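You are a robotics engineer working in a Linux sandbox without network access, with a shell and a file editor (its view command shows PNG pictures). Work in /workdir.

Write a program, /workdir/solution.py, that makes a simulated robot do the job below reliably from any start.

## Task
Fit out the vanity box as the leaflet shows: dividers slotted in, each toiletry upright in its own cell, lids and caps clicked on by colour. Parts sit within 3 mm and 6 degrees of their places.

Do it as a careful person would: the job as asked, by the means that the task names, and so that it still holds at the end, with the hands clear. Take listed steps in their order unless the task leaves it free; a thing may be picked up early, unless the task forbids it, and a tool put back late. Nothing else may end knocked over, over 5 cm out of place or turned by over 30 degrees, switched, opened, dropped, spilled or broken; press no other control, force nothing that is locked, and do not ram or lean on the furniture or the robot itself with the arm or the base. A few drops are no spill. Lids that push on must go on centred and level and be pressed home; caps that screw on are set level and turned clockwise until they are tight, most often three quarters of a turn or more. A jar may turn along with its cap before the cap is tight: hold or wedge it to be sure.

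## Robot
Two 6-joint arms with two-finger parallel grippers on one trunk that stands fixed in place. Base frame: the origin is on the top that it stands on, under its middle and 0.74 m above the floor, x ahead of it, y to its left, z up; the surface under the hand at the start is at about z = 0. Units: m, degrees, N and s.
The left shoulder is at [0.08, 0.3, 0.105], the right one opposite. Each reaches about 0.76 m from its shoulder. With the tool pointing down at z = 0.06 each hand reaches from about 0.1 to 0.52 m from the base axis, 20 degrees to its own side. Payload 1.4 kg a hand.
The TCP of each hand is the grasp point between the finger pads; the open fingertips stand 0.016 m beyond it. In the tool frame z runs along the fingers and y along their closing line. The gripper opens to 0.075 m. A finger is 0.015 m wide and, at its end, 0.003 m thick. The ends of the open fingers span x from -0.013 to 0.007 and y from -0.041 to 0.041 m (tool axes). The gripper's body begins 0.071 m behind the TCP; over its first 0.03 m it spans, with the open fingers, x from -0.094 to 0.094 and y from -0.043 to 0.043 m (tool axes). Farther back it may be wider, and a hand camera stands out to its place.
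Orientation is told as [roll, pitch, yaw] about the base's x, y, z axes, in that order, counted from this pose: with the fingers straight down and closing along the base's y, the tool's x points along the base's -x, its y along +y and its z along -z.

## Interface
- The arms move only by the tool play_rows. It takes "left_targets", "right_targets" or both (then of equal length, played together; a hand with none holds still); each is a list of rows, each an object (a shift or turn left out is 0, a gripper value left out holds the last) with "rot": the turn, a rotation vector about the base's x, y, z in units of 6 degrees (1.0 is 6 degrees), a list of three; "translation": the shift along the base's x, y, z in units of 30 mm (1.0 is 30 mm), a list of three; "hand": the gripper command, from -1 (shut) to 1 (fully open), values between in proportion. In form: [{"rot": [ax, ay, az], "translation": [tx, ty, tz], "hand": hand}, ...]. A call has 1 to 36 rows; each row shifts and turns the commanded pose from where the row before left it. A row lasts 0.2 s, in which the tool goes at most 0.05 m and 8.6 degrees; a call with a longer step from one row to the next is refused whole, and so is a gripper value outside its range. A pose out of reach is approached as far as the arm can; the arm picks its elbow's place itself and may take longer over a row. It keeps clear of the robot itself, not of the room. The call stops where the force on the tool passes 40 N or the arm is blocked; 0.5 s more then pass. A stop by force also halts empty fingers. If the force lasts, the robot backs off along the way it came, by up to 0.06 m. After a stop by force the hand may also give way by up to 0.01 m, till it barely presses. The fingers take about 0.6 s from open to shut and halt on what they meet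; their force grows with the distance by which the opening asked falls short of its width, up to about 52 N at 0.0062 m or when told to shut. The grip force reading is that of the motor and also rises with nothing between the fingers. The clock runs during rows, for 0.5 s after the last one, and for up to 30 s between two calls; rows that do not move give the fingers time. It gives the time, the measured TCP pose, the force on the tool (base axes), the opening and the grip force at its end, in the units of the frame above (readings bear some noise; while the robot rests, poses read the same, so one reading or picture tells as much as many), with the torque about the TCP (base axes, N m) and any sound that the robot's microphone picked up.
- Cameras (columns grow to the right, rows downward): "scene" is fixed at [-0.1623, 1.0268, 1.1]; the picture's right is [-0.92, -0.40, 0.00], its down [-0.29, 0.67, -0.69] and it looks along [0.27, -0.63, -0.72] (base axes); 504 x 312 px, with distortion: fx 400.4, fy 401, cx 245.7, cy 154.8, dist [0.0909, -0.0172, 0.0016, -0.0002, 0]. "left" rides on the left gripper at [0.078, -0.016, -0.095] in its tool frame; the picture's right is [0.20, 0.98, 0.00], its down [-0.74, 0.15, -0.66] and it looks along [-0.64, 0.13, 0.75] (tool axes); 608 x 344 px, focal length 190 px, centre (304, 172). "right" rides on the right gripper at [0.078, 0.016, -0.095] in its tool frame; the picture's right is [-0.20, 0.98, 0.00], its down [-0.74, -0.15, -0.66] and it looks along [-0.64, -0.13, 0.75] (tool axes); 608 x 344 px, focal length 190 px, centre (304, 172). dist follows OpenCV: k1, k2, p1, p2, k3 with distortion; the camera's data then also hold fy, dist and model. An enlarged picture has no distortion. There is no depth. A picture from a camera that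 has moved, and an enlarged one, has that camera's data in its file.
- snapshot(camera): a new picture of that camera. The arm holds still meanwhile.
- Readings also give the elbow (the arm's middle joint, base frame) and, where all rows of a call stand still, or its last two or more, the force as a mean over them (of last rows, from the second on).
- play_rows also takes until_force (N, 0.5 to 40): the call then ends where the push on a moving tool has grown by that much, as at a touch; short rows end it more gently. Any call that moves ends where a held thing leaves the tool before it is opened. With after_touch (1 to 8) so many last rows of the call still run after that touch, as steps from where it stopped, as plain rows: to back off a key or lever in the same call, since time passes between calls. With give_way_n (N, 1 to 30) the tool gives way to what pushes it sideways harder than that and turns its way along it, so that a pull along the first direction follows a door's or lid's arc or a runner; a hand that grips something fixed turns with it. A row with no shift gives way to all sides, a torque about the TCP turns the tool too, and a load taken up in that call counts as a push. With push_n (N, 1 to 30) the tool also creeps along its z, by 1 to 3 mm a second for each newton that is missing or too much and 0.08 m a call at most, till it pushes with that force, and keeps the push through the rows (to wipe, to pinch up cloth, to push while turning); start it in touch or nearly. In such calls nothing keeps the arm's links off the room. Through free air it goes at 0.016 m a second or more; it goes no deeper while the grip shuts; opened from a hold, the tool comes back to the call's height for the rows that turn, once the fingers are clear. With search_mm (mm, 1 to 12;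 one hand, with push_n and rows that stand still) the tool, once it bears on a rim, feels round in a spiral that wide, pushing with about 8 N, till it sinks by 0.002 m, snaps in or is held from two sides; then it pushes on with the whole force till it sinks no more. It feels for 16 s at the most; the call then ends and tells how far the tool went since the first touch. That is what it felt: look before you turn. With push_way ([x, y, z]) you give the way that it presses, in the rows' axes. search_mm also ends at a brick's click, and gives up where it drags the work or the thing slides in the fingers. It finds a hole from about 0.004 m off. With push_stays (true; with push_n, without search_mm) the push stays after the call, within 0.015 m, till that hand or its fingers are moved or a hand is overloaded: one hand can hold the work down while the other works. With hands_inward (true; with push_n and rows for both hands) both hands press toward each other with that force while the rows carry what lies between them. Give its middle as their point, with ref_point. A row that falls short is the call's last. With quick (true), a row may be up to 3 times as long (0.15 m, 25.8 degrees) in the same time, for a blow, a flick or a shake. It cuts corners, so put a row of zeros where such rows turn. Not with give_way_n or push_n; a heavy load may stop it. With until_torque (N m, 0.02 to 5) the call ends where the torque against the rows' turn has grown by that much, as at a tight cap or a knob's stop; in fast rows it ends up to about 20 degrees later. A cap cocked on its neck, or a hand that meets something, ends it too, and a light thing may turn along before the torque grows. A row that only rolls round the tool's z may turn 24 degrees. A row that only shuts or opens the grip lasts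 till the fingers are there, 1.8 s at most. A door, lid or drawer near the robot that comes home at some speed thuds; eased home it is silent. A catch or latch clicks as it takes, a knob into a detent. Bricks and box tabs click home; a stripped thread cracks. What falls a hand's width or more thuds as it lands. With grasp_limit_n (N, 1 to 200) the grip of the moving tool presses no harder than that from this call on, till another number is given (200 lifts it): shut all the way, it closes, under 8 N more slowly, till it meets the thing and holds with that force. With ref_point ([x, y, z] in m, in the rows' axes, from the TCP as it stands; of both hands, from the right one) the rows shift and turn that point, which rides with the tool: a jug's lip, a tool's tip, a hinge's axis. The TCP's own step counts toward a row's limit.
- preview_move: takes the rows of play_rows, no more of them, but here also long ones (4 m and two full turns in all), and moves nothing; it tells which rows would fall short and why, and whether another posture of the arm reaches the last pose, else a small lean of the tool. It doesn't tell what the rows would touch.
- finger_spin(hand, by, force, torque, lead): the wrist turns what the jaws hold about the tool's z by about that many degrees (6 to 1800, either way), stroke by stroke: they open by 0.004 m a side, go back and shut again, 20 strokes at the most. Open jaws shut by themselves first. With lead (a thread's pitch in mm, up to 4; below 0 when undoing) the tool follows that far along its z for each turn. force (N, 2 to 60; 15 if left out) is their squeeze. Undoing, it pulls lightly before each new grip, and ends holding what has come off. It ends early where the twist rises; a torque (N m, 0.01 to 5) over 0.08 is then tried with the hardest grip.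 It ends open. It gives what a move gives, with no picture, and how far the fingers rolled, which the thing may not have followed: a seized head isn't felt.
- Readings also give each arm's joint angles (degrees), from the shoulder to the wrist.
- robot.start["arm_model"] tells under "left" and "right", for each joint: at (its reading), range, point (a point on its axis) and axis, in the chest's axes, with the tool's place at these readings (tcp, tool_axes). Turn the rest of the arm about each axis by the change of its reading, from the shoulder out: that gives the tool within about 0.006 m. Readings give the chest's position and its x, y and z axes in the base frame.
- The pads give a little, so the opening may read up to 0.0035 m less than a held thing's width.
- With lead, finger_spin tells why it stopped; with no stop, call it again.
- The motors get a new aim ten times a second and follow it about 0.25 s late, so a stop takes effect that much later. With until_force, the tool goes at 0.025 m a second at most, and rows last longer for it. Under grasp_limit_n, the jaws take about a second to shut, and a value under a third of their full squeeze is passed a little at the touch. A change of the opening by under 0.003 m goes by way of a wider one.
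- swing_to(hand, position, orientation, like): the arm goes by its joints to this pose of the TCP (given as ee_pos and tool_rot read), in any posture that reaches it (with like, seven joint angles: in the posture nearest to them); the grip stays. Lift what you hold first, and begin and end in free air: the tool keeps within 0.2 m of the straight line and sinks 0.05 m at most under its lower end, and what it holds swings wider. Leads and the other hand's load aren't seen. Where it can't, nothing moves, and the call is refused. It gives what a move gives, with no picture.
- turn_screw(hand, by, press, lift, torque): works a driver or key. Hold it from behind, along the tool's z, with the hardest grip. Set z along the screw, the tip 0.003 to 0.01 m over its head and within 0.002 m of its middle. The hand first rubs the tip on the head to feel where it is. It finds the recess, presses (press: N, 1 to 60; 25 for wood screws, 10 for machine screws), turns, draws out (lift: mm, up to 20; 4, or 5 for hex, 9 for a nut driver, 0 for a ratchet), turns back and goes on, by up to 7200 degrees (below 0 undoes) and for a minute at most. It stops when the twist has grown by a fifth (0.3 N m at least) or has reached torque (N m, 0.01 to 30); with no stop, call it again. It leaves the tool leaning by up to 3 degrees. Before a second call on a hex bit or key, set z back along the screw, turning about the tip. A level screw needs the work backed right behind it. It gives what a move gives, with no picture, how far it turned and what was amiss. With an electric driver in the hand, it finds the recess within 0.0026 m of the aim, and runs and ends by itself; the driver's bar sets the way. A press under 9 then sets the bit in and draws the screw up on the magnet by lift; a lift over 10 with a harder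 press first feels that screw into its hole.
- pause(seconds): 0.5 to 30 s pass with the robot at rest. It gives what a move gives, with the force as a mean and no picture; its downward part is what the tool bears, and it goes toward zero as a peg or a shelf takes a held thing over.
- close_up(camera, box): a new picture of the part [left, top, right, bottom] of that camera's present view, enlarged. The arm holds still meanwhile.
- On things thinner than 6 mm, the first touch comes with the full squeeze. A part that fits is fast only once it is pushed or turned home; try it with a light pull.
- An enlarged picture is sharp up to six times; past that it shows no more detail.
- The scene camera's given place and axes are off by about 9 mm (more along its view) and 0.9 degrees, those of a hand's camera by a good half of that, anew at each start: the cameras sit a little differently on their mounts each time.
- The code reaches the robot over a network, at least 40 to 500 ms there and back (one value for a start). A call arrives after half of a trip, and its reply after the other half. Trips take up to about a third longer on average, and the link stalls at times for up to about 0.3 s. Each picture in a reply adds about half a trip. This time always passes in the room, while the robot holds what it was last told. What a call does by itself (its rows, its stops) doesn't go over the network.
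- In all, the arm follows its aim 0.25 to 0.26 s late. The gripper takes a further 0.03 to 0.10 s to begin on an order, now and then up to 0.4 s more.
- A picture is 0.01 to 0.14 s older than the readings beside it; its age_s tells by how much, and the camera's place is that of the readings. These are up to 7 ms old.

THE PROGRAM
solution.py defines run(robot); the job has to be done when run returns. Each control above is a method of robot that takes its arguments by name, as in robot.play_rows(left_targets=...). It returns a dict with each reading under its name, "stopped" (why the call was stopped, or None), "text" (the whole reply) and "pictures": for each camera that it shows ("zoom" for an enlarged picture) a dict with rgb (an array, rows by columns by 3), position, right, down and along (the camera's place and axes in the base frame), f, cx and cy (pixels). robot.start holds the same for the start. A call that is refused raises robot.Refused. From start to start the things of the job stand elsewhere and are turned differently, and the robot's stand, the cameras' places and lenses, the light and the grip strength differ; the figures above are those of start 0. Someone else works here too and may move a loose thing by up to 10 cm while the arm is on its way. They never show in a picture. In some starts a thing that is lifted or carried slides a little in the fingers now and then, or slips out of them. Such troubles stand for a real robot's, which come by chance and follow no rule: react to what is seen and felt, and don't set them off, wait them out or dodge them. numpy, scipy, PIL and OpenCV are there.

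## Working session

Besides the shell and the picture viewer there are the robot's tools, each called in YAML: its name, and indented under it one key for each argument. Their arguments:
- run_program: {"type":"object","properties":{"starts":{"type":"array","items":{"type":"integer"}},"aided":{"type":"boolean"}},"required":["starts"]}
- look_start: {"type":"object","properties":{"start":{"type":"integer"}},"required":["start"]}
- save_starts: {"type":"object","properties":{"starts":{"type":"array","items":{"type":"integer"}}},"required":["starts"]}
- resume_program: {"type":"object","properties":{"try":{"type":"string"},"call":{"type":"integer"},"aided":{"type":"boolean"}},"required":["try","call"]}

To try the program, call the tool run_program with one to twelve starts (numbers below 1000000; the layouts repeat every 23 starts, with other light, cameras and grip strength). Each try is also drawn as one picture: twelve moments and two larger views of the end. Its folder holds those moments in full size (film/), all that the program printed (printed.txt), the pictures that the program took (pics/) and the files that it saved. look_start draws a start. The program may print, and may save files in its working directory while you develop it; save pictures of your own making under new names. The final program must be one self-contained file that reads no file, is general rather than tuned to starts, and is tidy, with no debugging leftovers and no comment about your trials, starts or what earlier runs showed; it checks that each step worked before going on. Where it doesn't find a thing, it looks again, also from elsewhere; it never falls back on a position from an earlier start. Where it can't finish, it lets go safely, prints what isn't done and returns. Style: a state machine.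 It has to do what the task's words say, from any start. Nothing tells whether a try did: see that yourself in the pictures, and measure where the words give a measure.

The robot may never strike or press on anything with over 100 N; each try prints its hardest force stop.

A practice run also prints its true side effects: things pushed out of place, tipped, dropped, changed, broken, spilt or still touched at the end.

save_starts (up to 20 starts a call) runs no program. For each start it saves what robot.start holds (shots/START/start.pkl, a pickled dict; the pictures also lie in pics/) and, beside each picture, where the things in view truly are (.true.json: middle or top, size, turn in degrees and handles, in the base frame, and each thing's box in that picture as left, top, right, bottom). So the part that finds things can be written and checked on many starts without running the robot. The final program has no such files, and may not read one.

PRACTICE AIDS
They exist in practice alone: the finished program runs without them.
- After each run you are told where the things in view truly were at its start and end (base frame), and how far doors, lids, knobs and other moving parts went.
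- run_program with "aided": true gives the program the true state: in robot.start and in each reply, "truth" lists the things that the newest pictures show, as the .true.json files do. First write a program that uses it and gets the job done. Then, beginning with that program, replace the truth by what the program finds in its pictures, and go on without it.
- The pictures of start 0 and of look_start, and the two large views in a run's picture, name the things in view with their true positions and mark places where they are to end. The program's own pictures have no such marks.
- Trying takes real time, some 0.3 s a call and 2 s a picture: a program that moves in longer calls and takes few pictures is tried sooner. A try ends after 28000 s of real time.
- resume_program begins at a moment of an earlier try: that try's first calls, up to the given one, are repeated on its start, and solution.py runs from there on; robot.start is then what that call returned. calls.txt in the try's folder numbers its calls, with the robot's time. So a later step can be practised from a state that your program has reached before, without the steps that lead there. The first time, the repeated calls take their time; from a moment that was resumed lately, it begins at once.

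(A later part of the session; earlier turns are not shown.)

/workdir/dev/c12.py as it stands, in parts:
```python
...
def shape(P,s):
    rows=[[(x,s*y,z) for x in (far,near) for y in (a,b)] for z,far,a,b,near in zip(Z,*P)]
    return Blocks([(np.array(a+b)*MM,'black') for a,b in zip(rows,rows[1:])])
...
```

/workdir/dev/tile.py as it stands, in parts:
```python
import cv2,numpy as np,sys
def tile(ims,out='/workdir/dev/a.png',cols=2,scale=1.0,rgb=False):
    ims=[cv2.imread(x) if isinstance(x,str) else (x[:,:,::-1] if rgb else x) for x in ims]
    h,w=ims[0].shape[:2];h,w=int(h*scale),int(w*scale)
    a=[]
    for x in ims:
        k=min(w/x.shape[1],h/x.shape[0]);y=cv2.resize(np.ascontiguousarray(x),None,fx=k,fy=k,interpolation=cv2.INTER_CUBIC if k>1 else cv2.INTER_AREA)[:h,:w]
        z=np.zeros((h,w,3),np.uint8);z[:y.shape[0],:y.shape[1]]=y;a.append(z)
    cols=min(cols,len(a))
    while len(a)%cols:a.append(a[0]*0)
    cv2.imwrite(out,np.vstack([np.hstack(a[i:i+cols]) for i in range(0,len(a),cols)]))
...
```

```bash
cd /workdir; cat src/h_search.py src/b_paints.py
```

```text
# ---------------------------------------------------------------- finding things by their colours

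class Evidence:
    """What a view says about where a thing may be, beside the things that are known already."""

    def __init__(self, view, known):
        self.view = view
        w, h = view.size // 4
        grid = np.stack(np.meshgrid(np.arange(w), np.arange(h)), -1).reshape(-1, 2) * 4 + 1.5
        _, depth, _, paints = cast(view.hiders + known, view.eye, view.rays(grid))
        self.depth, self.usual = np.minimum(depth, 9).reshape(h, w), np.zeros(view.rgb.shape[:2], np.float32)
        for paint in np.unique(paints):
            name = PAINT_NAMES[paint]
            where = cv2.dilate(np.uint8(paints == paint).reshape(h, w), np.ones((3, 3)))
            where = cv2.resize(where, tuple(view.size), interpolation=cv2.INTER_NEAREST)
            self.usual = np.maximum(self.usual, where * (view.like(name) if PAINTS[name] else np.float32(0.6)))

    def news(self, paint, at):
        """How well the pixels at (rows, columns) suit a paint and not the known things."""
        return self.view.like(paint, at) * (1 - self.usual[at])

    def pixels(self, uv):
        uv = np.clip(uv + 0.5, 0, self.view.size // 4 * 4 - 1).astype(int)
        return uv[..., 1], uv[..., 0]

    def weigh(self, thing, poses):
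        """For each pose: the area that speaks for it less the area that speaks against it, and the area in sight.

        A thing should show its own paints, and they should end at its outline.
        """
        view, (points, normals, paints, area) = self.view, thing.shape.skin
        local = (inv(view.T) @ poses).astype(np.float32)
        X = apply(local, points.astype(np.float32))
        distance = np.sqrt(np.einsum("...i,...i", X, X))
        facing = -np.einsum("...i,...i", X, normals.astype(np.float32) @ local[:, :3, :3].transpose(0, 2, 1))
        uv = project(X, view.f, view.centre.astype(np.float32))
        v, u = self.pixels(uv)
        shown = area * np.maximum(facing, 0) / distance * (view.inside(uv) & (self.depth[v // 4, u // 4] > distance - 6 * MM))
        worth = np.zeros(shown.shape, np.float32)
        for paint in np.unique(paints):
            name, at = PAINT_NAMES[paint], (v[:, paints == paint], u[:, paints == paint])
            if PAINTS[name]:
                like = view.like(name, at)
            else:
                like = np.maximum(view.like("white", at), view.like(thing.paint, at)).clip(0.55)
            worth[:, paints == paint] = like * (2 - self.usual[at]) - 1
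        ways = np.c_[np.cos(np.arange(10) * 36 * DEG), np.sin(np.arange(10) * 36 * DEG)].astype(np.float32)
        ring = np.take_along_axis(uv, (uv @ ways.T).argmax(1)[..., None], 1)
        ring = ring + ways * (2 + 4 * MM * view.f / distance.mean(1))[:, None, None]
        around = self.news(thing.paint, self.pixels(np.concatenate([ring, (ring + np.roll(ring, 1, 1)) / 2], 1)))
        seen = shown.sum(1)
        return (shown * worth).sum(1) - 0.8 * around.mean(1) * seen, seen

    def votes(self, points, paints):
        """How well each point shows one of the paints, and whether it is in sight at all."""
        X = self.view.local(points)
        uv = project(X, self.view.f, self.view.centre)
        v, u = self.pixels(uv)
        seen = self.view.inside(uv) & (self.depth[v // 4, u // 4] > norm(X) - 6 * MM)
        return np.max([self.news(paint, (v, u)) for paint in paints], 0) * seen, seen


def weigh(evidence, thing, poses):
    """The merit of each pose in several views: about 1 at best, and small if little is in sight."""
    weight, seen = np.sum([each.weigh(thing, poses) for each in evidence], 0)
    return weight / (0.3 * seen + 0.7 * len(evidence) * len(thing.shape.skin[0]) * thing.shape.skin[3] / 4)


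def tally(evidence, paints, xs, ys, heights):
    """For a grid of points: the votes of all the views for some paints, and how many views see each point."""
    grid = np.stack(np.meshgrid(xs, ys, heights, indexing="ij"), -1)
    return np.sum([each.votes(grid, paints) for each in evidence], 0)


def likely_places(evidence, thing, low, high, count):
    """For each of a thing's cues, the places within an area at which the views agree best in showing it."""
    pitch = max(8 * MM, thing.reach / 8)
    heights = np.linspace(12 * MM, max(12 * MM, thing.shape.bounds[1][2]), 1 + int(thing.shape.bounds[1][2] / (2 * pitch)))
    xs, ys = (np.arange(a, b, pitch) for a, b in zip(low, high))
    places = []
    for cue in thing.cues:
        votes, seen = tally(evidence, [cue], xs, ys, heights)
        score = cv2.GaussianBlur((votes / (seen + 1)).max(2) ** 2, (0, 0), 0.25 * thing.reach / pitch)
        for _ in range(count):
            i, j = np.unravel_index(score.argmax(), score.shape)
            place = np.array([xs[i], ys[j]])
            if score[i, j] > 0.01 and all(norm(place - other) > 0.4 * thing.reach for other in places):
                places.append(place)
            score[np.hypot(xs[:, None] - xs[i], ys - ys[j]) < 0.02 + thing.reach] = 0
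    return places


def grounded(thing, centres, R, ground):
    """Poses with the middle over the centres and the lowest corner at the height of the ground."""
    T = pose(np.c_[centres[:, :2], ground], R)
    T[:, :2, 3] -= (R @ thing.middle)[:, :2]
    T[:, 2, 3] -= (thing.shape.corners @ R[:, 2].T).min(0)
    return T


def search(evidence, thing, place, rest, rng, ground=(0.0, 0.0), turn=np.pi):
    """The merit and the best pose of a thing that rests in some way near a place; poses are drawn and bred."""
    tilt, play, roll = np.array(rest) * DEG
    spread = 6 * MM + 0.3 * thing.reach
    drawn = rng.normal([*place, 0, np.mean(ground), tilt], [spread, spread, turn, np.ptp(ground), play], (300, 5))
    for shrink in (0.4, 0.25, 0.12, 0.06, 0):
        drawn[:, 3] = np.clip(drawn[:, 3], *ground)
        poses = grounded(thing, drawn, spin(2, drawn[:, 2]) @ spin(0, drawn[:, 4]) @ spin(2, roll), drawn[:, 3])
        merit = weigh(evidence, thing, poses)
        order = np.argsort(-merit)
        elite = drawn[order[:10]]
        step = shrink * np.array([spread, spread, min(turn, 0.9), 2 * np.ptp(ground), play])
        drawn = np.vstack([elite, np.repeat(elite, 9, 0) + rng.normal(0, step, (90, 5))])
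    return merit[order[0]], poses[order[0]]


# ---------------------------------------------------------------- colours

# Against the table's grey: hue (degrees), its spread, range of saturation, range of brightness.
PAINTS = {
    "any": None,
    "label": None,
    "table": (0, 180, (0.0, 0.008), (0.45, 1.2)),
    "skirting": (42, 15, (0.08, 0.5), (0.08, 0.42)),
    "board": (27, 4, (0.38, 0.6), (0.4, 1.3)),
    "wood": (19, 11, (0.2, 0.72), (0.08, 0.8)),
    "felt": (145, 12, (0.13, 0.35), (0.1, 0.8)),
    "ply": (34, 5, (0.15, 0.38), (0.3, 1.8)),
    "white": (0, 35, (0.033, 0.11), (0.58, 2.2)),
    "paper": (-10, 20, (0.03, 0.07), (0.9, 2.0)),
    "snow": (0, 180, (0.0, 0.06), (1.45, 2.2)),
    "steel": (0, 180, (0.0, 0.11), (0.45, 2.2)),
    "black": (0, 180, (0.0, 0.14), (0.06, 0.45)),
    "pink": (-11, 7, (0.33, 0.6), (0.33, 1.3)),
    "green": (110, 17, (0.36, 0.75), (0.14, 0.9)),
    "yellow": (45, 4, (0.55, 1.0), (0.35, 1.3)),
    "orange": (23, 4, (0.7, 1.15), (0.33, 1.2)),
    "purple": (-80, 16, (0.22, 0.5), (0.25, 1.0)),
    "blue": (-137, 7, (0.35, 0.95), (0.2, 1.3)),
    "red": (2, 6, (0.55, 1.45), (0.18, 1.2)),
    "balm": (40, 3, (0.32, 0.45), (0.8, 1.6)),
    "clay": (43, 4, (0.17, 0.25), (0.7, 1.4)),
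}
# The flat top of a cap or lid may mirror the light, and then looks anything up to white.
PAINTS.update({"glossy " + name: (*PAINTS[name][:2], (0.0, PAINTS[name][2][1]), (PAINTS[name][3][0], 2.2))
               for name in ("black", "pink", "green", "blue", "red")})
PAINT = {name: i for i, name in enumerate(PAINTS)}
PAINT_NAMES = list(PAINTS)


def tones(rgb, white):
    """Two chroma coordinates and the logarithm of brightness, against the table's colour."""
    c = rgb / white
    level = c.mean(-1) + 0.02
    return np.stack([(2 * c[..., 0] - c[..., 1] - c[..., 2]) / (3 * level),
                     (c[..., 1] - c[..., 2]) / (np.sqrt(3) * level), np.log(level)], -1)


def likeness(tone, paint, dulled=False):
    """How well tones suit a paint, from 0 to 1; where shade or gloss may have dulled it, too dark or too pale counts little."""
    if PAINTS[paint] is None:
        return np.ones(tone.shape[:-1], np.float32)
    hue, spread, (pale, deep), (dark, bright) = PAINTS[paint]
    x, y, level = tone[..., 0], tone[..., 1], tone[..., 2]
    saturation = np.hypot(x, y)
    noise = 0.012 + 0.006 * np.exp(-level) + 0.1 * saturation
    off_hue = np.maximum(np.abs(wrap(np.arctan2(y, x) - hue * DEG)) - spread * DEG, 0) * saturation / noise
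    off_saturation = (saturation - np.clip(saturation, pale, deep)) / noise
    off_level = (level - np.clip(level, np.log(dark), np.log(bright))) / 0.2
    if dulled:
        off_saturation = np.where(saturation > 0.2 * pale, np.maximum(off_saturation, -0.9), off_saturation)
        off_level = np.maximum(off_level, -0.9)
    miss = off_hue ** 2 + off_saturation ** 2 + off_level ** 2
    return (1 / (1 + miss * miss)).astype(np.float32)
```

```bash
cd /workdir; cat > dev/m1.py <<'E'
import sys, cv2, numpy as np, glob
run = sys.argv[1]; ims = []
for k in sys.argv[2:]:
    f = glob.glob(f'/workdir/runs/{run}/pics/{int(k):03d}_*.png')[0]
    im = cv2.imread(f); s = min(420 / im.shape[1], 250 / im.shape[0]); im = cv2.resize(im, None, fx=s, fy=s, interpolation=cv2.INTER_AREA)
    c = np.zeros((250, 420, 3), np.uint8); c[:im.shape[0], :im.shape[1]] = im
    cv2.putText(c, k, (5, 18), 0, 0.6, (0, 255, 255), 2); ims.append(c)
while len(ims) % 3: ims.append(ims[0] * 0)
cv2.imwrite('/workdir/dev/a.png', np.vstack([np.hstack(ims[i:i + 3]) for i in range(0, len(ims), 3)]))
E
python3 dev/m1.py 046_start123 933 942 945 950 954 960 963 1018 1023 1051 1054 1242
```

```text
(no output)
```

View /workdir/dev/a.png

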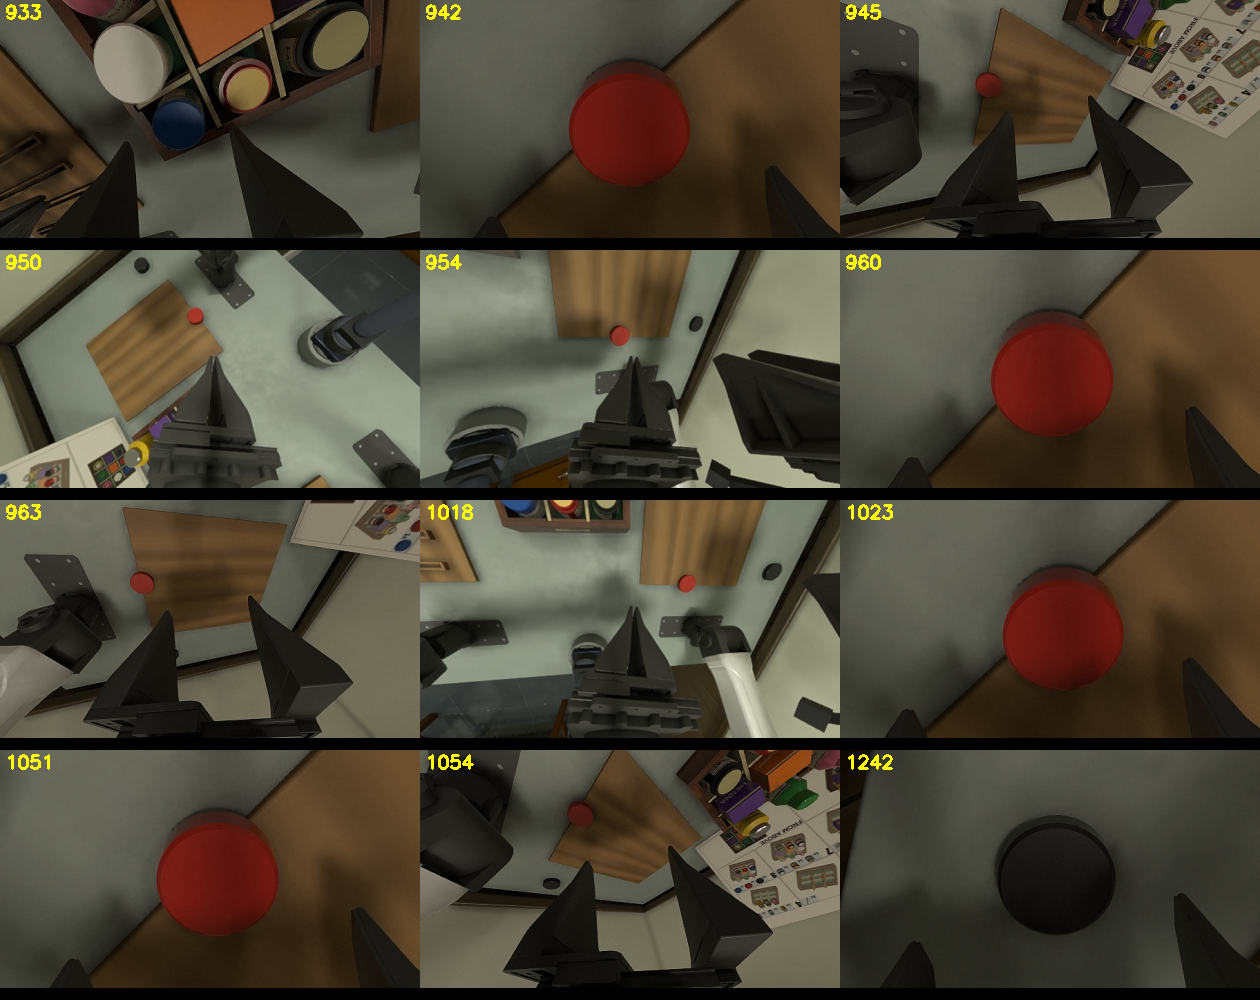

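```bash
cd /workdir; cat src/e_view.py; cat dev/z4.py dev/rp.py
```

```text
# ---------------------------------------------------------------- pictures and the fitting of shapes to them

def project(X, f, centre):
    """The pixels of points in a camera's frame; far outside the picture for those behind it."""
    return np.where(X[..., 2:] > 5 * MM, f * X[..., :2] / np.maximum(X[..., 2:], MM) + centre, -1e4)


class View:
    """A picture with its camera's pose T (x right, y down, z along the sight).

    riders are the things that move with the camera, in its frame; robot is the rest of the robot as it stood.
    """

    def __init__(self, rgb, f, centre, T, white):
        self.rgb, self.f, self.centre, self.T = rgb, f, np.asarray(centre, float), T
        self.size = np.array(rgb.shape[1::-1])
        self.soft = cv2.GaussianBlur(np.float32(rgb), (0, 0), 0.7)
        self.riders, self.robot = [], []
        self.balance(white)

    def balance(self, white):
        self.white, self.likes, self.half = np.asarray(white, np.float32), {}, None

    @property
    def hiders(self):
        return [thing.at(self.T @ thing.T) for thing in self.riders] + self.robot

    @property
    def eye(self):
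        return self.T[:3, 3]

    def local(self, points):
        return (points - self.eye) @ self.T[:3, :3]

    def project(self, points):
        return project(self.local(points), self.f, self.centre)

    def inside(self, uv, border=0):
        return ((uv >= border) & (uv <= self.size - 1 - border)).all(-1)

    def rays(self, uv):
        xy = (np.asarray(uv, float) - self.centre) / self.f
        return unit(np.concatenate([xy, np.ones_like(xy[..., :1])], -1)) @ self.T[:3, :3].T

    def on_level(self, uv, z):
        """Where the sight through pixels meets the height z."""
        rays = self.rays(uv)
        return self.eye + rays * (z - self.eye[2]) / np.minimum(rays[..., 2:], -0.02)

    @cached_property
    def palette(self):
        """The picture's colours, and for each pixel which of them it has."""
        shifts = np.array([16, 8, 0])
        codes, index = np.unique(np.rint(self.soft).astype(int) @ (1 << shifts), return_inverse=True)
        return np.float32(codes[:, None] >> shifts & 255), np.int32(index).reshape(self.soft.shape[:2])

    def like(self, paint, at=...):
        """How well the pixels at (rows, columns) suit a paint."""
        colours, index = self.palette
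        if paint not in self.likes:
            self.likes[paint] = likeness(tones(colours, self.white), paint)
        return self.likes[paint][index[at]]

    def coarser(self, halvings):
        """The same view with fewer pixels."""
        if not halvings:
            return self
        if self.half is None:
            w, h = self.size // 2
            rgb = cv2.resize(np.float32(self.rgb[:2 * h, :2 * w]), (w, h), interpolation=cv2.INTER_AREA)
            self.half = View(rgb, self.f / 2, (self.centre - 0.5) / 2, self.T, self.white)
        self.half.T = self.T
        return self.half.coarser(halvings - 1)


def sample(image, uv):
    uv = np.asarray(uv, np.float32)
    grid = uv.reshape(len(uv), -1, 2)
    out = cv2.remap(image, grid, None, cv2.INTER_LINEAR, borderMode=cv2.BORDER_REPLICATE)
    return out.reshape(uv.shape[:-1] + image.shape[2:])


def expected_edges(view, thing, world, most=260):
    """Points on the thing's visible edges: place, pixel, direction across, paints on either side; and the edges' length."""
    lines = apply(thing.T, thing.shape.lines(apply(inv(thing.T), view.eye)))
    pieces = np.ceil(norm(lines[:, 1] - lines[:, 0]) / (8 * MM) + 1e-9).astype(int)
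    line = np.repeat(np.arange(len(lines)), pieces)
    step = ((lines[:, 1] - lines[:, 0]) / pieces[:, None])[line]
    starts = lines[line, 0] + step * (np.arange(len(line)) - np.repeat(np.cumsum(pieces) - pieces, pieces))[:, None]
    a, b = view.project(starts), view.project(starts + step)
    lengths = np.where(view.inside(a, -20) & view.inside(b, -20), norm(b - a), 0)
    ends = np.cumsum(lengths)
    gap = max(2.5, ends[-1] / (4 * most))
    marks = np.arange(gap / 2, ends[-1], gap)
    k = np.searchsorted(ends, marks)
    points = starts[k] + step[k] * (1 - (ends[k] - marks) / lengths[k])[:, None]
    uv, across = view.project(points), unit(b - a)[k, ::-1] * [1, -1]
    keep = view.inside(uv, 3)
    if keep.any():
        keep[keep] = cast(world, view.eye, view.rays(uv[keep]))[1] > norm(points[keep] - view.eye) - 1.5 * MM
    points, uv, across = points[keep], uv[keep], across[keep]
    if not len(points):
        return points, uv, across, np.zeros((0, 2), int), 0.0
    beside = uv[:, None] + across[:, None] * np.array([-2.2, -0.6, 0.6, 2.2])[:, None]
    which, depth, normal, paint = (x.reshape((len(uv), 4) + x.shape[1:])
                                   for x in cast(world, view.eye, view.rays(beside.reshape(-1, 2))))
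    depth = np.minimum(depth, 9)
    own = (which[:, 1:3] == world.index(thing)).any(1)
    edge = ((paint[:, 1] != paint[:, 2]) | (np.sum(normal[:, 1] * normal[:, 2], 1) < 0.8)
            | (np.abs(depth[:, 1] - depth[:, 2]) > 0.08 * depth[:, 1]))
    clean = (paint[:, 0] == paint[:, 1]) & (paint[:, 2] == paint[:, 3])
    labels = (paint[:, 1:3] == PAINT["label"]).any(1) & (which[:, 1] == which[:, 2])
    keep = np.flatnonzero(own & edge & clean & ~labels)
    length, keep = gap * len(keep), keep[np.linspace(0, len(keep) - 1, min(most, len(keep))).astype(int)]
    return points[keep], uv[keep], across[keep], paint[keep][:, 1:3], length


def seen_edges(view, uv, across, paints, reach):
    """Up to three edges in the picture across each expected one: their offsets in pixels and their merits."""
    t = np.arange(-reach - 3, reach + 3.1, 0.5)
    path = uv[:, None] + across[:, None] * t[:, None]
    along = (across[:, ::-1] * [1, -1])[:, None]
    colour = sum(sample(view.soft, path + k * along) for k in (-1.2, 0, 1.2)) / (3 * view.white)
    change = norm(colour[:, 2:] - colour[:, :-2])[:, 3:-3]
    level = colour.mean(2)[:, 4:-4]
    sides = np.ones((2, 2) + change.shape)
    tone = tones(colour, np.ones(3))
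    for side in (0, 1):
        for paint in np.unique(paints[:, side]):
            rows = paints[:, side] == paint
            like = likeness(tone[rows], PAINT_NAMES[paint], dulled=True)
            sides[side, 0, rows], sides[side, 1, rows] = like[:, :-8], like[:, 8:]
    suits = (0.14 + 0.92 * sides[0, 0]) * (0.14 + 0.92 * sides[1, 1])
    vague = np.array([PAINTS[name] is None for name in PAINT_NAMES])[paints]
    suits *= np.where(vague[:, 1:] & ~vague[:, :1], 1 - 0.75 * sides[0, 1], 1)
    suits *= np.where(vague[:, :1] & ~vague[:, 1:], 1 - 0.75 * sides[1, 0], 1)
    contrast = (change / (0.035 + 0.06 * level)) ** 2
    merit = (suits * contrast / (1 + contrast))[:, 1:-1]
    before, here, after = change[:, :-2], change[:, 1:-1], change[:, 2:]
    merit = np.where((here > before) & (here >= after) & view.inside(path[:, 5:-5], 1), merit, 0)
    offset = t[5:-5] + 0.25 * np.clip((before - after) / np.minimum(before - 2 * here + after, -1e-9), -1, 1)
    best = np.argsort(-merit, 1)[:, :3]
    return np.take_along_axis(offset, best, 1), np.take_along_axis(merit, best, 1)


def firmness(shift, turn, frame=np.eye(4)):
    """The information matrix of a pose known to so many mm and degrees (one number, or one for each axis of a frame)."""
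    axes = np.kron(np.eye(2), frame[:3, :3])
    return axes @ np.diag(np.r_[np.ones(3) * shift * MM, np.ones(3) * turn * DEG] ** -2.0) @ axes.T


def stages_for(view, thing, error):
    """The stages of a fit that begins up to so many mm off."""
    pixels = error * MM * view.f / norm(thing.centre - view.eye)
    halvings = int(np.clip(np.ceil(np.log2(pixels / 6)), 0, 3))
    return [(halvings, 7)] + [(h, 5) for h in range(halvings, -1, -1)] + [(0, 2.5)]


SCATTER = np.random.default_rng(0).normal(size=(20, 60))


class Fit:
    """Moves cameras and things until the things' edges lie on those in the pictures.

    free maps a view or a thing to the firmness of its present pose; marks are things that stay put.
    Each stage tells how often the pictures are halved and how many pixels away an edge is sought.
    For each thing, length then tells how many pixels of edge should show, and share how much of that does.
    """

    def __init__(self, views, world, free, marks=(), stages=((1, 7), (0, 5), (0, 2.5))):
        self.views, self.world, self.movers = views, world, list(free)
        self.things = [m for m in self.movers if m not in views] + list(marks)
        self.guess = [m.T for m in self.movers]
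        self.prior = block_diag(*free.values())
        self.gained, self.share, self.length = 0 * self.prior, {}, {}
        for halvings, reach in stages:
            self.step(halvings, reach)

    def slopes(self, view, focal, thing, points, across):
        """How the movers' twists shift the points across their edges, in pixels."""
        X = view.local(points)
        push = focal / X[:, 2:] * np.c_[across, -np.sum(across * X[:, :2], 1) / X[:, 2]] @ view.T[:3, :3].T
        J = np.zeros((len(points), len(self.prior)))
        for i, mover in enumerate(self.movers):
            if mover is view or mover is thing:
                J[:, 6 * i:6 * i + 6] = (1 if mover is thing else -1) * np.c_[push, np.cross(points - mover.T[:3, 3], push)]
        return J

    def step(self, halvings, reach):
        found = []
        self.share, self.length = dict.fromkeys(self.things, 0.0), dict.fromkeys(self.things, 0.0)
        for view in self.views:
            coarse, world = view.coarser(halvings), view.hiders + self.world
            for i, thing in enumerate(self.things):
                points, uv, across, paints, length = expected_edges(coarse, thing, world)
                self.length[thing] += length
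                if len(uv):
                    blur = np.hypot(0.5, 0.15 * MM * coarse.f / norm(points - view.eye))
                    worth = min(1, 40 / len(uv)) / blur ** 2
                    found.append((self.slopes(view, coarse.f, thing, points, across), np.full(len(uv), i), worth)
                                 + seen_edges(coarse, uv, across, paints, reach))
        if not found:
            return
        J, owner, worth, offset, merit = (np.concatenate(x) for x in zip(*found))
        strayed = np.concatenate([twist_to(guess, m.T) for guess, m in zip(self.guess, self.movers)])

        def improved(moves, widths):
            for width in widths:
                weight = merit * np.exp(-0.5 * ((offset - (moves @ J.T)[..., None]) / width) ** 2)
                total = weight.sum(2, keepdims=True) + 0.12
                weight *= worth[:, None] / total / max(1.0, width / 1.5) ** 2
                gained = J.T @ (J * weight.sum(2)[..., None])
                strain = 0.5 * np.sum((moves + strayed) @ self.prior * (moves + strayed), 1)
                gain = np.log(total[..., 0]) @ worth * width ** 2 - strain
                pull = (weight * offset).sum(2) @ J - self.prior @ strayed
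                moves = np.linalg.solve(gained + self.prior, pull[..., None])[..., 0]
            return moves[gain.argmax()], gained[gain.argmax()]

        narrow = max(0.6, reach / 6)
        move, self.gained = improved(np.zeros((1, len(self.prior))), np.geomspace(reach * 0.7, narrow, 9))
        if reach > 3:
            scatter = np.linalg.cholesky(np.linalg.inv(J.T @ J / len(J) * len(move) / (0.4 * reach) ** 2 + self.prior))
            starts = np.vstack([move, 0 * move, move + SCATTER[:, :len(move)] @ scatter.T])
            move, self.gained = improved(starts, narrow * np.array([1.8, 1.4, 1.2, 1, 1, 1]))
        for i, mover in enumerate(self.movers):
            mover.T = nudged(mover.T, move[6 * i:6 * i + 6])
        close = np.abs(offset - (J @ move)[:, None]) < 1.1
        matched = np.minimum((merit * close).max(1) / 0.3, 1)
        for i, thing in enumerate(self.things):
            if self.length[thing]:
                self.share[thing] = matched[owner == i].mean()

    def doubt(self, mover):
        """The covariance of a mover's twist."""
        i = 6 * self.movers.index(mover)
        return np.linalg.inv(self.gained + self.prior)[i:i + 6, i:i + 6]
"""Replays one recognition: RUN@CALL (the call count printed on the recognise line)."""
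from rp import *
import rp,core
for spec in sys.argv[1:]:
    run,call=spec.split('@');call=int(call)
    if run not in rp._cache: rp._cache.clear();rp._cache[run]=load(run)
    D=rp._cache[run];c=max(k for k in D['states'] if k<call)
    job,state=start(run,c,stop=call+1,quiet=True)
    part=job.part
    if state.__name__!='approach': print(spec,'state',state.__name__)
    for e in D['log'][c-D.get('offset',0):call-1-D.get('offset',0)]:
        if not isinstance(e[2],str) and e[0]!='preview_move': job.rig.link.reading.update(e[2])
    CUR['i']=call-1;side=D['log'][call-1-D.get('offset',0)][1]['camera'];arm=next(a for a in job.arms if a.side==side)
    shot=arm.look(around(part,15*MM))
    out=[];core.say=lambda *a:out.append(a)
    T=job.room.recognise(part,shot)
    tr=[tuple(map(float,x.replace('t','').split('/'))) for x in out[0][1]];L=max(t[1] for t in tr)+1
    b=max(tr,key=lambda e:(e[0]-.3)*e[1]/L+(.2 if part.host else .5)*e[2])
    if os.environ.get("V"): print(out[0][1]); print("white",shot.white, "centre tone", tones(sample(shot.soft,shot.project(apply(part.T,part.size[2]*EZ))[None,None])[0],shot.white))
    print(spec,part.name,b,None if T is None else (twist_to(nearest_turn(part,part.T,T),T)*U6).round(1))
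"""Replays the pictures of a recorded run from a checkpoint; motions are skipped. FITS collects every fit."""
from core import *
import core
class R: log=[]
FITS=[];CUR=dict(i=0,D=None)
class End(BaseException): pass
def advance(link,to_picture=True):
    D=CUR['D'];off=D.get('offset',0)
    while True:
        if CUR['i']-off>=len(D['log']) or CUR['i']>=CUR['stop']: raise End
        n,k,r,_=D['log'][CUR['i']-off]
        if n in('snapshot','close_up') and not to_picture: break
        CUR['i']+=1
        if isinstance(r,str) or n=='preview_move': continue
        link.reading.update(r)
        if n in('snapshot','close_up'): break
    for a in link.arms:
        if a.held: a.held.T=a.hand@a.hold
    return k,r
def look(self,points=None):
    k,r=advance(self.link);assert k['camera']==self.side,(CUR['i'],k,self.side)
    s=Shot(list(r["pictures"].values())[0],self,None if points is None else norm(points.mean(0)-(self.hand@self.mount)[:3,3]));s.call=CUR['i'];return s
def moved(arm):
    try: advance(arm.link,False)
    except End: pass
Arm.look=look
for n in('send','draw','settle','follow','glide','press','relax','open_to','play'): setattr(Arm,n,lambda s,*a,**k:moved(s))
Rig.go=lambda s,arm,*a,**k:moved(arm)
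Rig.hover=lambda s,arm,*a,**k:moved(arm)
Rig.descend=lambda s,arm,*a,**k:moved(arm) or 0
Rig.withdraw=lambda s,arm,*a,**k:moved(arm)
Rig.viewpoint=lambda s,arm,*a,**k:(arm.posture,0)
_init=Fit.__init__
def init(s,views,world,free,marks=(),stages=((1,7),(0,5),(0,2.5))):
    s.before={m:m.T for m in free};_init(s,views,world,free,marks,stages)
    s.after={m:m.T for m in list(free)+list(views)+list(world)};s.call=CUR['i'];s.free,s.marks,s.stages=free,marks,stages;FITS.append(s)
Fit.__init__=init
_cache={}
def start(run,call,stop=None,quiet=False):
    if run not in _cache: _cache[run]=load(run)
    D=CUR['D']=_cache[run];CUR['i']=call
    later=sorted(c for c in D['states'] if c>call);CUR['stop']=stop or (later[0] if later else 10**9)
    core.REC=R;core.checkpoint=lambda j,s:None;core.say=(lambda *a:None) if quiet else lambda *a:print(f"[{CUR['i']}]",*a)
    class Rob:
        class Refused(Exception): pass
    FITS.clear()
    return restore(Rob(),pickle.loads(D['states'][call]))
def step(state):
    try: return state()
    except End: pass
    except Trouble as e: core.say('TROUBLE',e)
def show(fit,view,crop=None,scale=2,gamma=0.7):
    """Expected edge points after the fit: green where matched, red where not."""
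    for m,T in fit.after.items(): m.T=T
    im=cv2.resize(np.uint8(255*(view.rgb/255)**gamma),None,fx=scale,fy=scale,interpolation=cv2.INTER_CUBIC);allu=[]
    for t in fit.things:
        P,uv,ac,pa,_=expected_edges(view,t,view.hiders+fit.world)
        if not len(uv): continue
        off,mer=seen_edges(view,uv,ac,pa,3);good=(mer*(np.abs(off)<1.1)).max(1)/0.3
        for u,g in zip(uv,np.minimum(good,1)): cv2.circle(im,tuple(np.int32(np.round(((u+0.5)*scale-0.5)*16))),16,(int(255*(1-g)),int(255*g),0),-1,cv2.LINE_AA,4)
        allu+=list(uv)
    if crop and allu:
        lo=np.maximum(np.min(allu,0)-crop,0)*scale;hi=(np.max(allu,0)+crop)*scale;im=im[int(lo[1]):int(hi[1]),int(lo[0]):int(hi[0])]
    return im
def sheet(ims,w=400,h=300,cols=3):
    out=[]
    for i in ims:
        s=min(w/i.shape[1],h/i.shape[0]);i=cv2.resize(i,None,fx=s,fy=s,interpolation=cv2.INTER_AREA if s<1 else cv2.INTER_CUBIC)[:h,:w]
        c=np.zeros((h,w,3),np.uint8);c[:i.shape[0],:i.shape[1]]=i;out.append(c)
    tile(out,cols=cols,rgb=True)
```

```bash
cd /workdir; cat src/d_shapes.py; cat src/l_grasps.py
```

```text
# ---------------------------------------------------------------- the box and its parts (mm; origin in the middle of the foot)

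FLOOR, RIM = 10.0, 46.0
COLUMN, ROW = 63.0, 57.0


def box_shape():
    inner, wall, pitch = (92, 83), (96, 87), (COLUMN, ROW)
    solids = [cuboid((-wall[0], wall[0]), (-wall[1], wall[1]), (0, FLOOR - 0.1), "wood"),
              cuboid((-inner[0], inner[0]), (-inner[1], inner[1]), (1, FLOOR), "felt")]
    for s in (-1, 1):
        solids.append(cuboid((s * wall[0], s * 104), (-95, 95), (0, RIM), "wood"))
        solids.append(cuboid((-wall[0], wall[0]), (s * wall[1], s * 95), (0, RIM), "wood"))
        for axis, piece in itertools.product((0, 1), (0, 1, 2)):
            corners = []
            for z, slot in ((FLOOR - 0.1, 6), (RIM - 6.5, 6), (RIM, 9.6)):
                end, a, b = wall[1 - axis], (pitch[1 - axis] - slot) / 2, (pitch[1 - axis] + slot) / 2
                ranges = [(s * inner[axis], s * wall[axis]), ((-end, -b), (-a, a), (b, end))[piece]]
                corners.append(cuboid(ranges[axis], ranges[1 - axis], (z,), "wood")[0])
            solids.append((np.vstack(corners), "wood"))
    return Blocks(solids)


def divider_shape(length, pitch, notches_up):
    notched, whole = ((17, 34), (0, 17)) if notches_up else ((0, 17), (17, 34))
    end, a, b = length / 2, pitch / 2 - 3, pitch / 2 + 3
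    return Blocks([cuboid((-end, end), (-2.5, 2.5), whole, "ply")]
                  + [cuboid(span, (-2.5, 2.5), notched, "ply") for span in ((-end, -b), (-a, a), (b, end))])


def turned_shape(*bands):
    """A Lathe from its outline, foot first, as (radius, height, paint from there on); both ends are bevelled."""
    (foot, _, paint), (top, height, top_paint) = bands[0], bands[-1]
    return Lathe([(0, 0, paint), (foot - 1.5, 0, paint), (foot, 1.5, paint), *bands[1:-1],
                  (top, height - 1.3, bands[-2][2]), (top - 1.3, height, top_paint), (0, height, None)])


def bottle_shape(paint, height, collar, neck):
    shoulder, neck_foot = height - 24, height - 11
    return turned_shape((21.5, 0, paint), (21.5, 0.38 * shoulder, "label"), (21.5, 0.94 * shoulder, paint),
                        (21.5, shoulder, paint), (collar, neck_foot, paint), (neck, neck_foot, "white"),
                        (neck, height, "white"))


def pot_shape(paint, filling, radius):
    return Lathe([(0, 0, paint), (radius - 1.5, 0, paint), (radius, 1.5, paint), (radius, 12, "label"),
                  (radius, 43.5, paint), (radius, 46.5, paint), (radius - 3.6, 46.5, paint), (radius - 3.6, 53.7, paint),
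                  (radius - 4.9, 55, paint), (radius - 6, 55, filling), (0, 55, None)])


def cover_shape(paint, radius, height, bore, depth):
    top = "glossy " + paint
    return Lathe([(0, depth, paint), (bore, depth, paint), (bore, 0, paint), (radius, 0, paint),
                  (radius, height - 1.5, top), (radius - 1.5, height, top), (0, height, None)])


class Part(Thing):
    """A thing that goes into the box.

    kind is "divider", "round", "carton" or "cover"; home is its pose in the box's frame, or for a cover in that of
    its host; band is the range of heights (mm) at which the fingers can hold it. Where only the print tells its top from
    its foot, lettering holds points (columns, rows, 3) that are printed on while those opposite in height are blank.
    shunned lists the arms and poses of their hands with which handling it went wrong, missed_at the points at which
    it was thought to be but could not be taken.
    """

    def __init__(self, name, kind, shape, paint, home, band, host=None, lettering=None):
        super().__init__(name, shape, None, paint)
        self.kind, self.home, self.band, self.host = kind, home, band, host
        self.lettering, self.top_known = lettering, lettering is None
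        self.round = isinstance(shape, Lathe)
        self.size = shape.bounds[1] - shape.bounds[0]
        self.weight = {"divider": 0.15, "cover": 0.05}.get(kind, 0.8)
        self.cover, self.placed, self.lost, self.attempts = None, False, False, 0
        self.shunned, self.missed_at = [], []
        if host:
            host.cover = self
        rolls = (0, 90) if kind == "carton" else (0,)
        self.rests = [UPRIGHT] + [(tilt, play, roll) for roll in rolls for tilt, play in ((90, 0), (45, 35))]
        self.rests += [(180, 0, 0)] * (kind != "carton") + [(160, 15, 0)] * (kind == "cover")

    @property
    def leeway(self):
        """How far from its place it may be found and still be left there: the more work it has cost, the farther."""
        work = self.attempts + 2 * bool(self.cover and self.cover.placed)
        return (2.7 if self.kind == "divider" else min(1.4 + 0.25 * work, 2.7)) * MM

    def reversed(self, T):
        """The pose T with top and foot exchanged."""
        return T @ pose(2 * self.middle, spin(0, np.pi))

    def wear_cover(self):
        """Once its cover is on, the two are one solid."""
        seat = self.cover.home[2, 3] / MM
        top = [(r, seat + z, paint) for r, z, paint in self.cover.shape.profile[3:]]
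        body = [node for node in self.shape.profile if node[1] < seat - 0.1]
        self.shape, self.cover.T = Lathe(body + top), None
        self.middle, self.reach, self.size = np.mean(self.shape.bounds, 0), self.shape.reach, np.ptp(self.shape.bounds, axis=0)
        if top[0][0] == body[-1][0]:
            self.band = (self.band[0], top[-1][1])


def leaflet_parts():
    """The parts in the leaflet's order. The box's front is at its -y; columns and rows count from the middle cell."""
    def cell(column, row, yaw=0):
        return flat_pose(column * COLUMN * MM, row * ROW * MM, yaw * DEG, FLOOR * MM)

    def cover(name, host, shape, seat):
        return Part(name, "cover", shape, host.paint, pose(seat * MM * EZ), (0, shape.bounds[1][2] / MM), host)

    def lettering(columns, low, high):
        return np.array([[(x, y, z) for z in np.arange(low, high)] for x, y in columns]) * MM

    def carton(name, paint, height, column):
        stripes = [cuboid((-24.8, 24.8), (-21.55, 21.55), (z - 1.8, z + 1.8), "any") for z in (4, height - 4)]
        shape = Blocks([cuboid((-25, 25), (-21.5, 21.5), (0, height), paint)] + stripes)
        columns = itertools.product(np.r_[-20:-14, 15:21], (-21.5, 21.5))
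        printed = lettering(columns, 0.64 * height - 6, 0.64 * height + 6)
        return Part(name, "carton", shape, paint, cell(column, 0), (10, height), None, printed)

    long, short = divider_shape(191, COLUMN, True), divider_shape(173, ROW, False)
    dividers = [Part("long divider", "divider", long, "ply", cell(0, s / 2), (14, 34)) for s in (1, -1)]
    dividers += [Part("short divider", "divider", short, "ply", cell(s / 2, 0, 90), (14, 34)) for s in (-1, 1)]
    rose = Part("rose water bottle", "round", bottle_shape("pink", 84, 12, 8), "pink", cell(-1, 1), (15, 60))
    oil = Part("hair oil bottle", "round", bottle_shape("green", 94, 13, 9.5), "green", cell(0, 1), (15, 70))
    talc = Part("talc tin", "round", turned_shape((22.5, 0, "yellow"), (22.5, 86, "yellow"), (16.3, 94, "yellow"),
                                                  (14, 94, "steel"), (14, 102, "steel")), "yellow", cell(1, 1), (20, 86))
    caps = [cover("hair oil cap", oil, cover_shape("green", 13.3, 19, 10.5, 13), 83),
            cover("rose water cap", rose, cover_shape("pink", 11.8, 19, 9, 13), 73)]
    tub_shape = turned_shape((22, 0, "white"), (22, 69.5, "white"), (23, 69.5, "white"), (23, 79, "white"))
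    tub = Part("cotton bud tub", "round", tub_shape, "white", cell(-1, 0), (15, 68), None,
               lettering(22 * spin(2, np.arange(0, 360, 5) * DEG)[:, :2, 0], 48, 67))
    cartons = [carton("sandal soap carton", "orange", 66, 0), carton("henna carton", "purple", 76, 1)]
    pots, lids = [], []
    for column, name, paint, filling, radius in ((-1, "cold cream", "blue", "snow", 23.5), (0, "balm", "red", "balm", 21.5),
                                                 (1, "face clay", "black", "clay", 22.5)):
        pots.append(Part(name + " pot", "round", pot_shape(paint, filling, radius), paint, cell(column, -1), (12, 46.5)))
        pots[-1].cues = [paint, filling]
        lids.append(cover(name + " lid", pots[-1], cover_shape(paint, radius, 13, radius - 3, 9), 46.5))
    return dividers + [rose, oil, talc] + caps + [tub] + cartons + pots + lids


# ---------------------------------------------------------------- what else stands on the table (mm)

BOARD_TOP = 8.0
RACK_SLOTS = (-130, -80, -30, 20)


def board_shape(with_rails):
    rails = [cuboid((x + s * 3, x + s * 7), (-90, 90), (BOARD_TOP, 18), "any") for x in RACK_SLOTS for s in (-1, 1)]
    return Blocks([cuboid((-160, 160), (-135, 135), (0, BOARD_TOP), "board")] + rails * with_rails)


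def leaflet_shape():
    """A sheet that leans back on a prop."""
    def prism(outline, half_width, paint):
        return np.array([(x, y, z) for x, z in outline for y in (-half_width, half_width)]) * MM, paint

    return Blocks([prism(((0, 7), (149, 264), (152, 262), (3, 5)), 210, "paper"),
                   prism(((2, 0), (150, 258), (200, 0)), 195, "any")])


def slab(name, x, y, z):
    return Thing(name, Blocks([cuboid(x, y, z, "any")]), np.eye(4))


def post(x, y, radius, height):
    return Thing("stand", Lathe([(0, 0, "any"), (radius, 0, "any"), (radius, height, "any"), (0, height, None)]), flat_pose(x, y))


# ---------------------------------------------------------------- the robot's own shape (mm, in the tool's frame)

# A finger, level by level: z, its far and near edge in x, its inner and outer face in y from the pad.
FINGER_LEVELS = np.array([(16, -4.1, 7, 0, 2.6), (3, -15, 7.4, 0, 4.7), (-12, -27.2, 7.5, 0.6, 7.2),
                          (-35, -47.6, 8.4, 1.9, 15.8), (-50, -71.3, 6.3, 4.1, 24.4), (-61, -94, 5.6, 3, 26.2)])
FINGERS = {s: Blocks([(np.array([(x, s * y, z) for z, far, near, *ys in pair for x in (far, near) for y in ys]) * MM, "black")
                      for pair in zip(FINGER_LEVELS, FINGER_LEVELS[1:])]) for s in (-1, 1)}
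SLIDES = {s: Blocks([cuboid((-44, 7), (s * 26, -s * 42), (-68, -59), "any")]) for s in (-1, 1)}
PALM = Blocks([cuboid((-85, 9), (-44, 44), (-83, -62), "any"), cuboid((-72, -14), (-30, 30), (-190, -83), "any")])
FINGERTIP = np.array([(x, 0, FINGER_LEVELS[0, 0]) for x in FINGER_LEVELS[0, 1:3]]) * MM
WIDEST = 0.075


def hand_things(side, T, width):
    """The fingers, then the rest of the hand that its own camera sees."""
    jaws = {s: T @ pose(s * width / 2 * EY) for s in (-1, 1)}
    return ([Thing("finger", FINGERS[s], jaws[s]) for s in (-1, 1)]
            + [Thing("slide", SLIDES[SIDES[side]], jaws[SIDES[side]]), Thing("palm", PALM, T)])


@lru_cache(maxsize=None)
def hand_balls(side, width_mm):
    """Centres and radii of balls that cover the hand; on the fingers they are mere points."""
    balls = []
    for z in (16, 12, 8, 4, 0, -4, -8, -12, -17, -22, -28, -35, -42, -50, -56, -61, -68):
        far, near, inner, outer = (np.interp(-z, -FINGER_LEVELS[:, 0], FINGER_LEVELS[:, k]) for k in range(1, 5))
        section = [(x, outer) for x in np.linspace(far, near, int((near - far) / (6 - z / 8)) + 2)]
        section += [(x, inner) for x in np.linspace(far, near, 3)]
        balls += [(x, s * (width_mm / 2 + y), z, 0) for x, y in section for s in (-1, 1)]
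    balls += [(-90, s * (width_mm / 2 + y), -61, 8) for y in (8, 21) for s in (-1, 1)]
    balls += [(x, y, -70, 14) for x in np.linspace(-76, -4, 5) for y in np.linspace(-32, 32, 5)]
    balls += [(-44, 0, z, 32) for z in (-105, -135, -165)]
    balls += [(x, -SIDES[side] * 9, -116, 12) for x in (0, 20, 40, 60)] + [(86, -SIDES[side] * 18, -104, 20)]
    balls = np.array(balls) * MM
    return balls[:, :3], balls[:, 3]


# ---------------------------------------------------------------- grips, and routes from grip to grip

PAD = 11 * MM       # the middle of the contact lies this far beyond the TCP
PLAY = 2.5 * MM     # the least that each finger stands off a part before and after a grip
LEG_COST = 2.0
LEANS = (0, 8, 16, 25, 35, 45, 55, 70, 90, 110, 125, 135, 145, 160)


def either_way(values):
    return np.unique([values, np.negative(values)])


@lru_cache(maxsize=None)
def grips_of(part):
    """The ways to hold a part: the hand's poses in the part's frame, the widths, and what each way costs."""
    low, high = part.band
    depths = (2.5, 4, 5.5, 7, 10, 13) if part.kind == "cover" else (4, 8, 13, 20, 30)
    heights = [high - depth for depth in depths if high - depth > low + 3]
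    sides = (0, 90) if part.kind == "carton" else (0,)
    offsets = either_way((0, 14, 45, 58, 70)) if part.kind == "divider" else (0,)
    line = np.arange(low, high)[:, None] * MM * EZ
    balls, radii = hand_balls("left", 0)
    grips = []
    for side, lean, x, h in itertools.product(sides, either_way(LEANS), offsets, heights):
        R = spin(2, side * DEG) @ spin(1, -lean * DEG) @ DOWN
        grip = pose(np.array([x, 0, h]) * MM - PAD * R[:, 2], R)
        across, _, along = apply(inv(grip), line + x * MM * EX).T / MM
        contact = np.sum((np.abs(along - 2) < 14) & (across < 7) & (across > -17 + 0.8 * along))
        tips = apply(grip, FINGERTIP)[:, 2].min()
        if part.kind == "cover" and abs(lean) < 60 and tips < 0.8 * MM:
            continue
        if contact >= 6 and (part.shape.distance(apply(grip, balls[radii > 0])) - radii[radii > 0]).min() > 5 * MM:
            grips.append((grip, np.abs(R[:, 1]) @ part.size, 14 / contact + abs(x) / 30 + (min(abs(lean), 60) / 40) ** 2))
    return tuple(map(np.array, zip(*grips)))


def turns_of(part):
    """The turns about its own axis that leave a part the same."""
    return pose(R=spin(2, np.arange(0, 360, 12 if part.round else 180) * DEG))


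def way_out(hand):
    """Upward, but within the plane of the fingers."""
    return unit(EZ - hand[..., :3, 1] * hand[..., 2:3, 1])


def hand_gap(arm, hands, width, obstacles):
    """How far the hand stays from the obstacles at its poses and on the way out from them."""
    centres, radii = hand_balls(arm.side, round(width / MM))
    return np.min([gaps(apply(shifted(hands, up * way_out(hands)), centres), radii, obstacles) for up in (0, 0.02, 0.045)], 0)


class Stop:
    """A pose of a part at which a hand may take it or leave it, and what that costs each arm with each grip."""

    def __init__(self, part, T, room, arms, grips):
        self.poses, lift = T @ turns_of(part), room.lift_for(part, T)
        self.costs = np.full((len(arms), len(grips[0]), len(self.poses)), np.inf)
        hands = self.poses @ grips[0][:, None]
        things = room.obstacles(part, part.host, *room.boards)
        loose = [thing for thing in things if thing in room.parts and thing.kind != "divider"]
        wanted = (hands[..., 2, 2] < -0.42) & (np.abs(hands[..., 2, 1]) < 0.45)
        for (a, arm), width in itertools.product(enumerate(arms), np.unique(grips[1])):
            g, t = np.nonzero(wanted & (grips[1] == width)[:, None])
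            ends = shifted(hands[g, t], np.array([-3 * MM, lift])[:, None, None] * way_out(hands[g, t]))
            spare = arm.room(arm.posture_for(ends)).min(0)
            g, t, spare = (x[spare > 1.5 * DEG] for x in (g, t, spare))
            if len(g):
                postures, opening = arm.posture_for(hands[g, t]), width + 2 * PLAY
                others = things + arms[1 - a].body(RESTS[-1], opening, 15 * MM)
                below, berth = clearance(arm, postures, room.boards, opening), own_clearance(arm, postures, opening + PLAY)
                links = gaps(apply(arm.base, link_balls(arm.side, postures))[:, 3:], LINK_RADII[3:] + 8 * MM, others)
                beside = np.minimum(hand_gap(arm, hands[g, t], opening, [thing for thing in others if thing not in loose]), links)
                apart = hand_gap(arm, hands[g, t], opening, loose)
                below, beside, apart = np.maximum([below, beside, apart], 1e-6)
                awkward = 4 * DEG / spare + 2 * np.maximum(0, 1 - postures[:, 2] / (70 * DEG))
                leaning = 4 * hands[g, t, 2, 1] ** 2 + 0.5 * (1 + hands[g, t, 2, 2])
                cramped = 1.2 * MM / below + 2.5 * MM / beside + (4.5 * MM / apart) ** 1.5
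                cost = grips[2][g] + awkward + leaning + cramped + 8 * np.maximum(0, 1 - berth / (25 * MM)) ** 2
                for off in (twist_to(hands[g, t], tried) for who, tried in part.shunned if who is arm):
                    cost += np.exp(-(norm(off[:, :3]) / 0.04) ** 2) * (1 + 3 * np.exp(-(norm(off[:, 3:]) / (30 * DEG)) ** 2))
                fits = (below > 0.9 * MM) & (np.minimum(beside, apart) > 0.8 * MM) & (berth > -5 * MM)
                self.costs[a, g, t] = np.where(fits, cost, np.inf)
        self.cost = self.costs.min(2)


class Leg:
    """One carry of a part: which arm, which grip, and the part's poses at both ends."""

    def __init__(self, arms, grips, start, end, final):
        a, g = np.unravel_index((start.cost + end.cost).argmin(), start.cost.shape)
        self.arm, self.final, self.grip, self.width = arms[a], final, grips[0][g], grips[1][g]
        self.start, self.end = (stop.poses[stop.costs[a, g].argmin()] for stop in (start, end))


def free_places(part, room, arms):
    """Roomy places on the table or a board: some within easy reach of each arm, some of both."""
    (x0, y0), (x1, y1) = room.table
    xs, ys = np.arange(x0 + 0.05, x1 - 0.05, 0.015), np.arange(y0 + 0.06, y1 - 0.06, 0.015)
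    points = np.array([(x, y, 0.0) for x in xs for y in ys])
    space = np.min([thing.distance(points + 0.011 * EZ) for thing in room.obstacles(part, *room.boards)], 0)
    for board in room.boards:
        edge = np.max(np.abs(apply(inv(board.T), points)[:, :2]) - board.shape.bounds[1][:2], 1)
        points[edge < 0, 2] = BOARD_TOP * MM
        space = np.minimum(space, np.abs(edge) + 0.012)
    space = np.minimum(space, room.boards[0].distance(points + 0.011 * EZ))
    ease = np.array([-np.abs(norm(points - shoulder_axis(arm.side)) - 0.38) for arm in arms])
    places = []
    for merit in (*ease, ease.min(0)):
        merit = np.where(space > 0.6 * part.reach + 0.016, np.minimum(space, 0.085) + 0.35 * merit, -np.inf)
        for _ in range(3):
            best = points[merit.argmax()]
            if merit.max() > -np.inf and all(norm(best - place) > 0.04 for place in places):
                places.append(best)
            merit[norm(points - best) < 0.09] = -np.inf
    return places


def plan_leg(part, room, arms, direct=True):
    """The first carry of the cheapest route to a part's place, with up to two stops on the table for a new grip.

    If an arm holds the part already, the route begins with that grip. There is no carry if there is no route.
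    """
    def link(a, b):
        return (a.cost + b.cost).min() + LEG_COST

    def stop_on(place, R, above=0.0):
        return Stop(part, grounded(part, place[None], R[None], place[2:] + above)[0], room, arms, grips)

    grips, holder = grips_of(part), next((arm for arm in arms if arm.held), None)
    if holder:
        grips = [np.concatenate([each, [extra]]) for each, extra in zip(grips, (inv(holder.hold), holder.width + 2 * MM, 0))]
    start, end = (Stop(part, T, room, arms, grips) for T in (part.T, room.goal(part)))
    if holder:
        start.cost = np.full_like(start.cost, np.inf)
        start.cost[arms.index(holder), -1] = 0
    routes, least = [(link(start, end) if direct else np.inf, end)], start.cost.min() + end.cost.min() + 2 * LEG_COST
    if routes[0][0] > least + 3 and part.kind != "divider":
        upright = [spin(2, yaw * DEG) for yaw in ((0,) if part.round else (0, 45, 90, 135))]
        lying = [spin(2, yaw * DEG) @ spin(0, np.pi / 2) for yaw in range(0, 360, 45)]
        topples = part.kind == "cover" and part.T[2, 2] < -0.5 and part.size[2] > 0.6 * part.size[0]
        places, stops, others = free_places(part, room, arms), [], room.obstacles(part, *room.boards)
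        for rests in (upright, lying):
            for R, place in itertools.product(rests, places):
                corners = apply(grounded(part, place[None], R[None], place[2:]), part.shape.corners)
                if gaps(corners, np.zeros(corners.shape[1]), others)[0] > 8 * MM:
                    rest = stop_on(place, R)
                    stops.append((stop_on(place, R @ spin(0, 18 * DEG), MM) if topples and rests is lying else rest, rest))
            onward = [link(rest, end) for _, rest in stops]
            for (drop, rest), ahead in zip(stops, onward):
                ahead = min(ahead, *(link(rest, again) + more for (again, _), more in zip(stops, onward)))
                routes.append((link(start, drop) + (min(ahead, 30) if holder else ahead), drop))
            if min(cost for cost, _ in routes) < least + 9:
                break
    cost, first = min(routes, key=lambda route: route[0])
    if cost == np.inf:
        return None
    leg = Leg(arms, grips, start, first, first is end)
    leg.note = cost, start.cost.min(), end.cost.min()  # dev
    return leg
```

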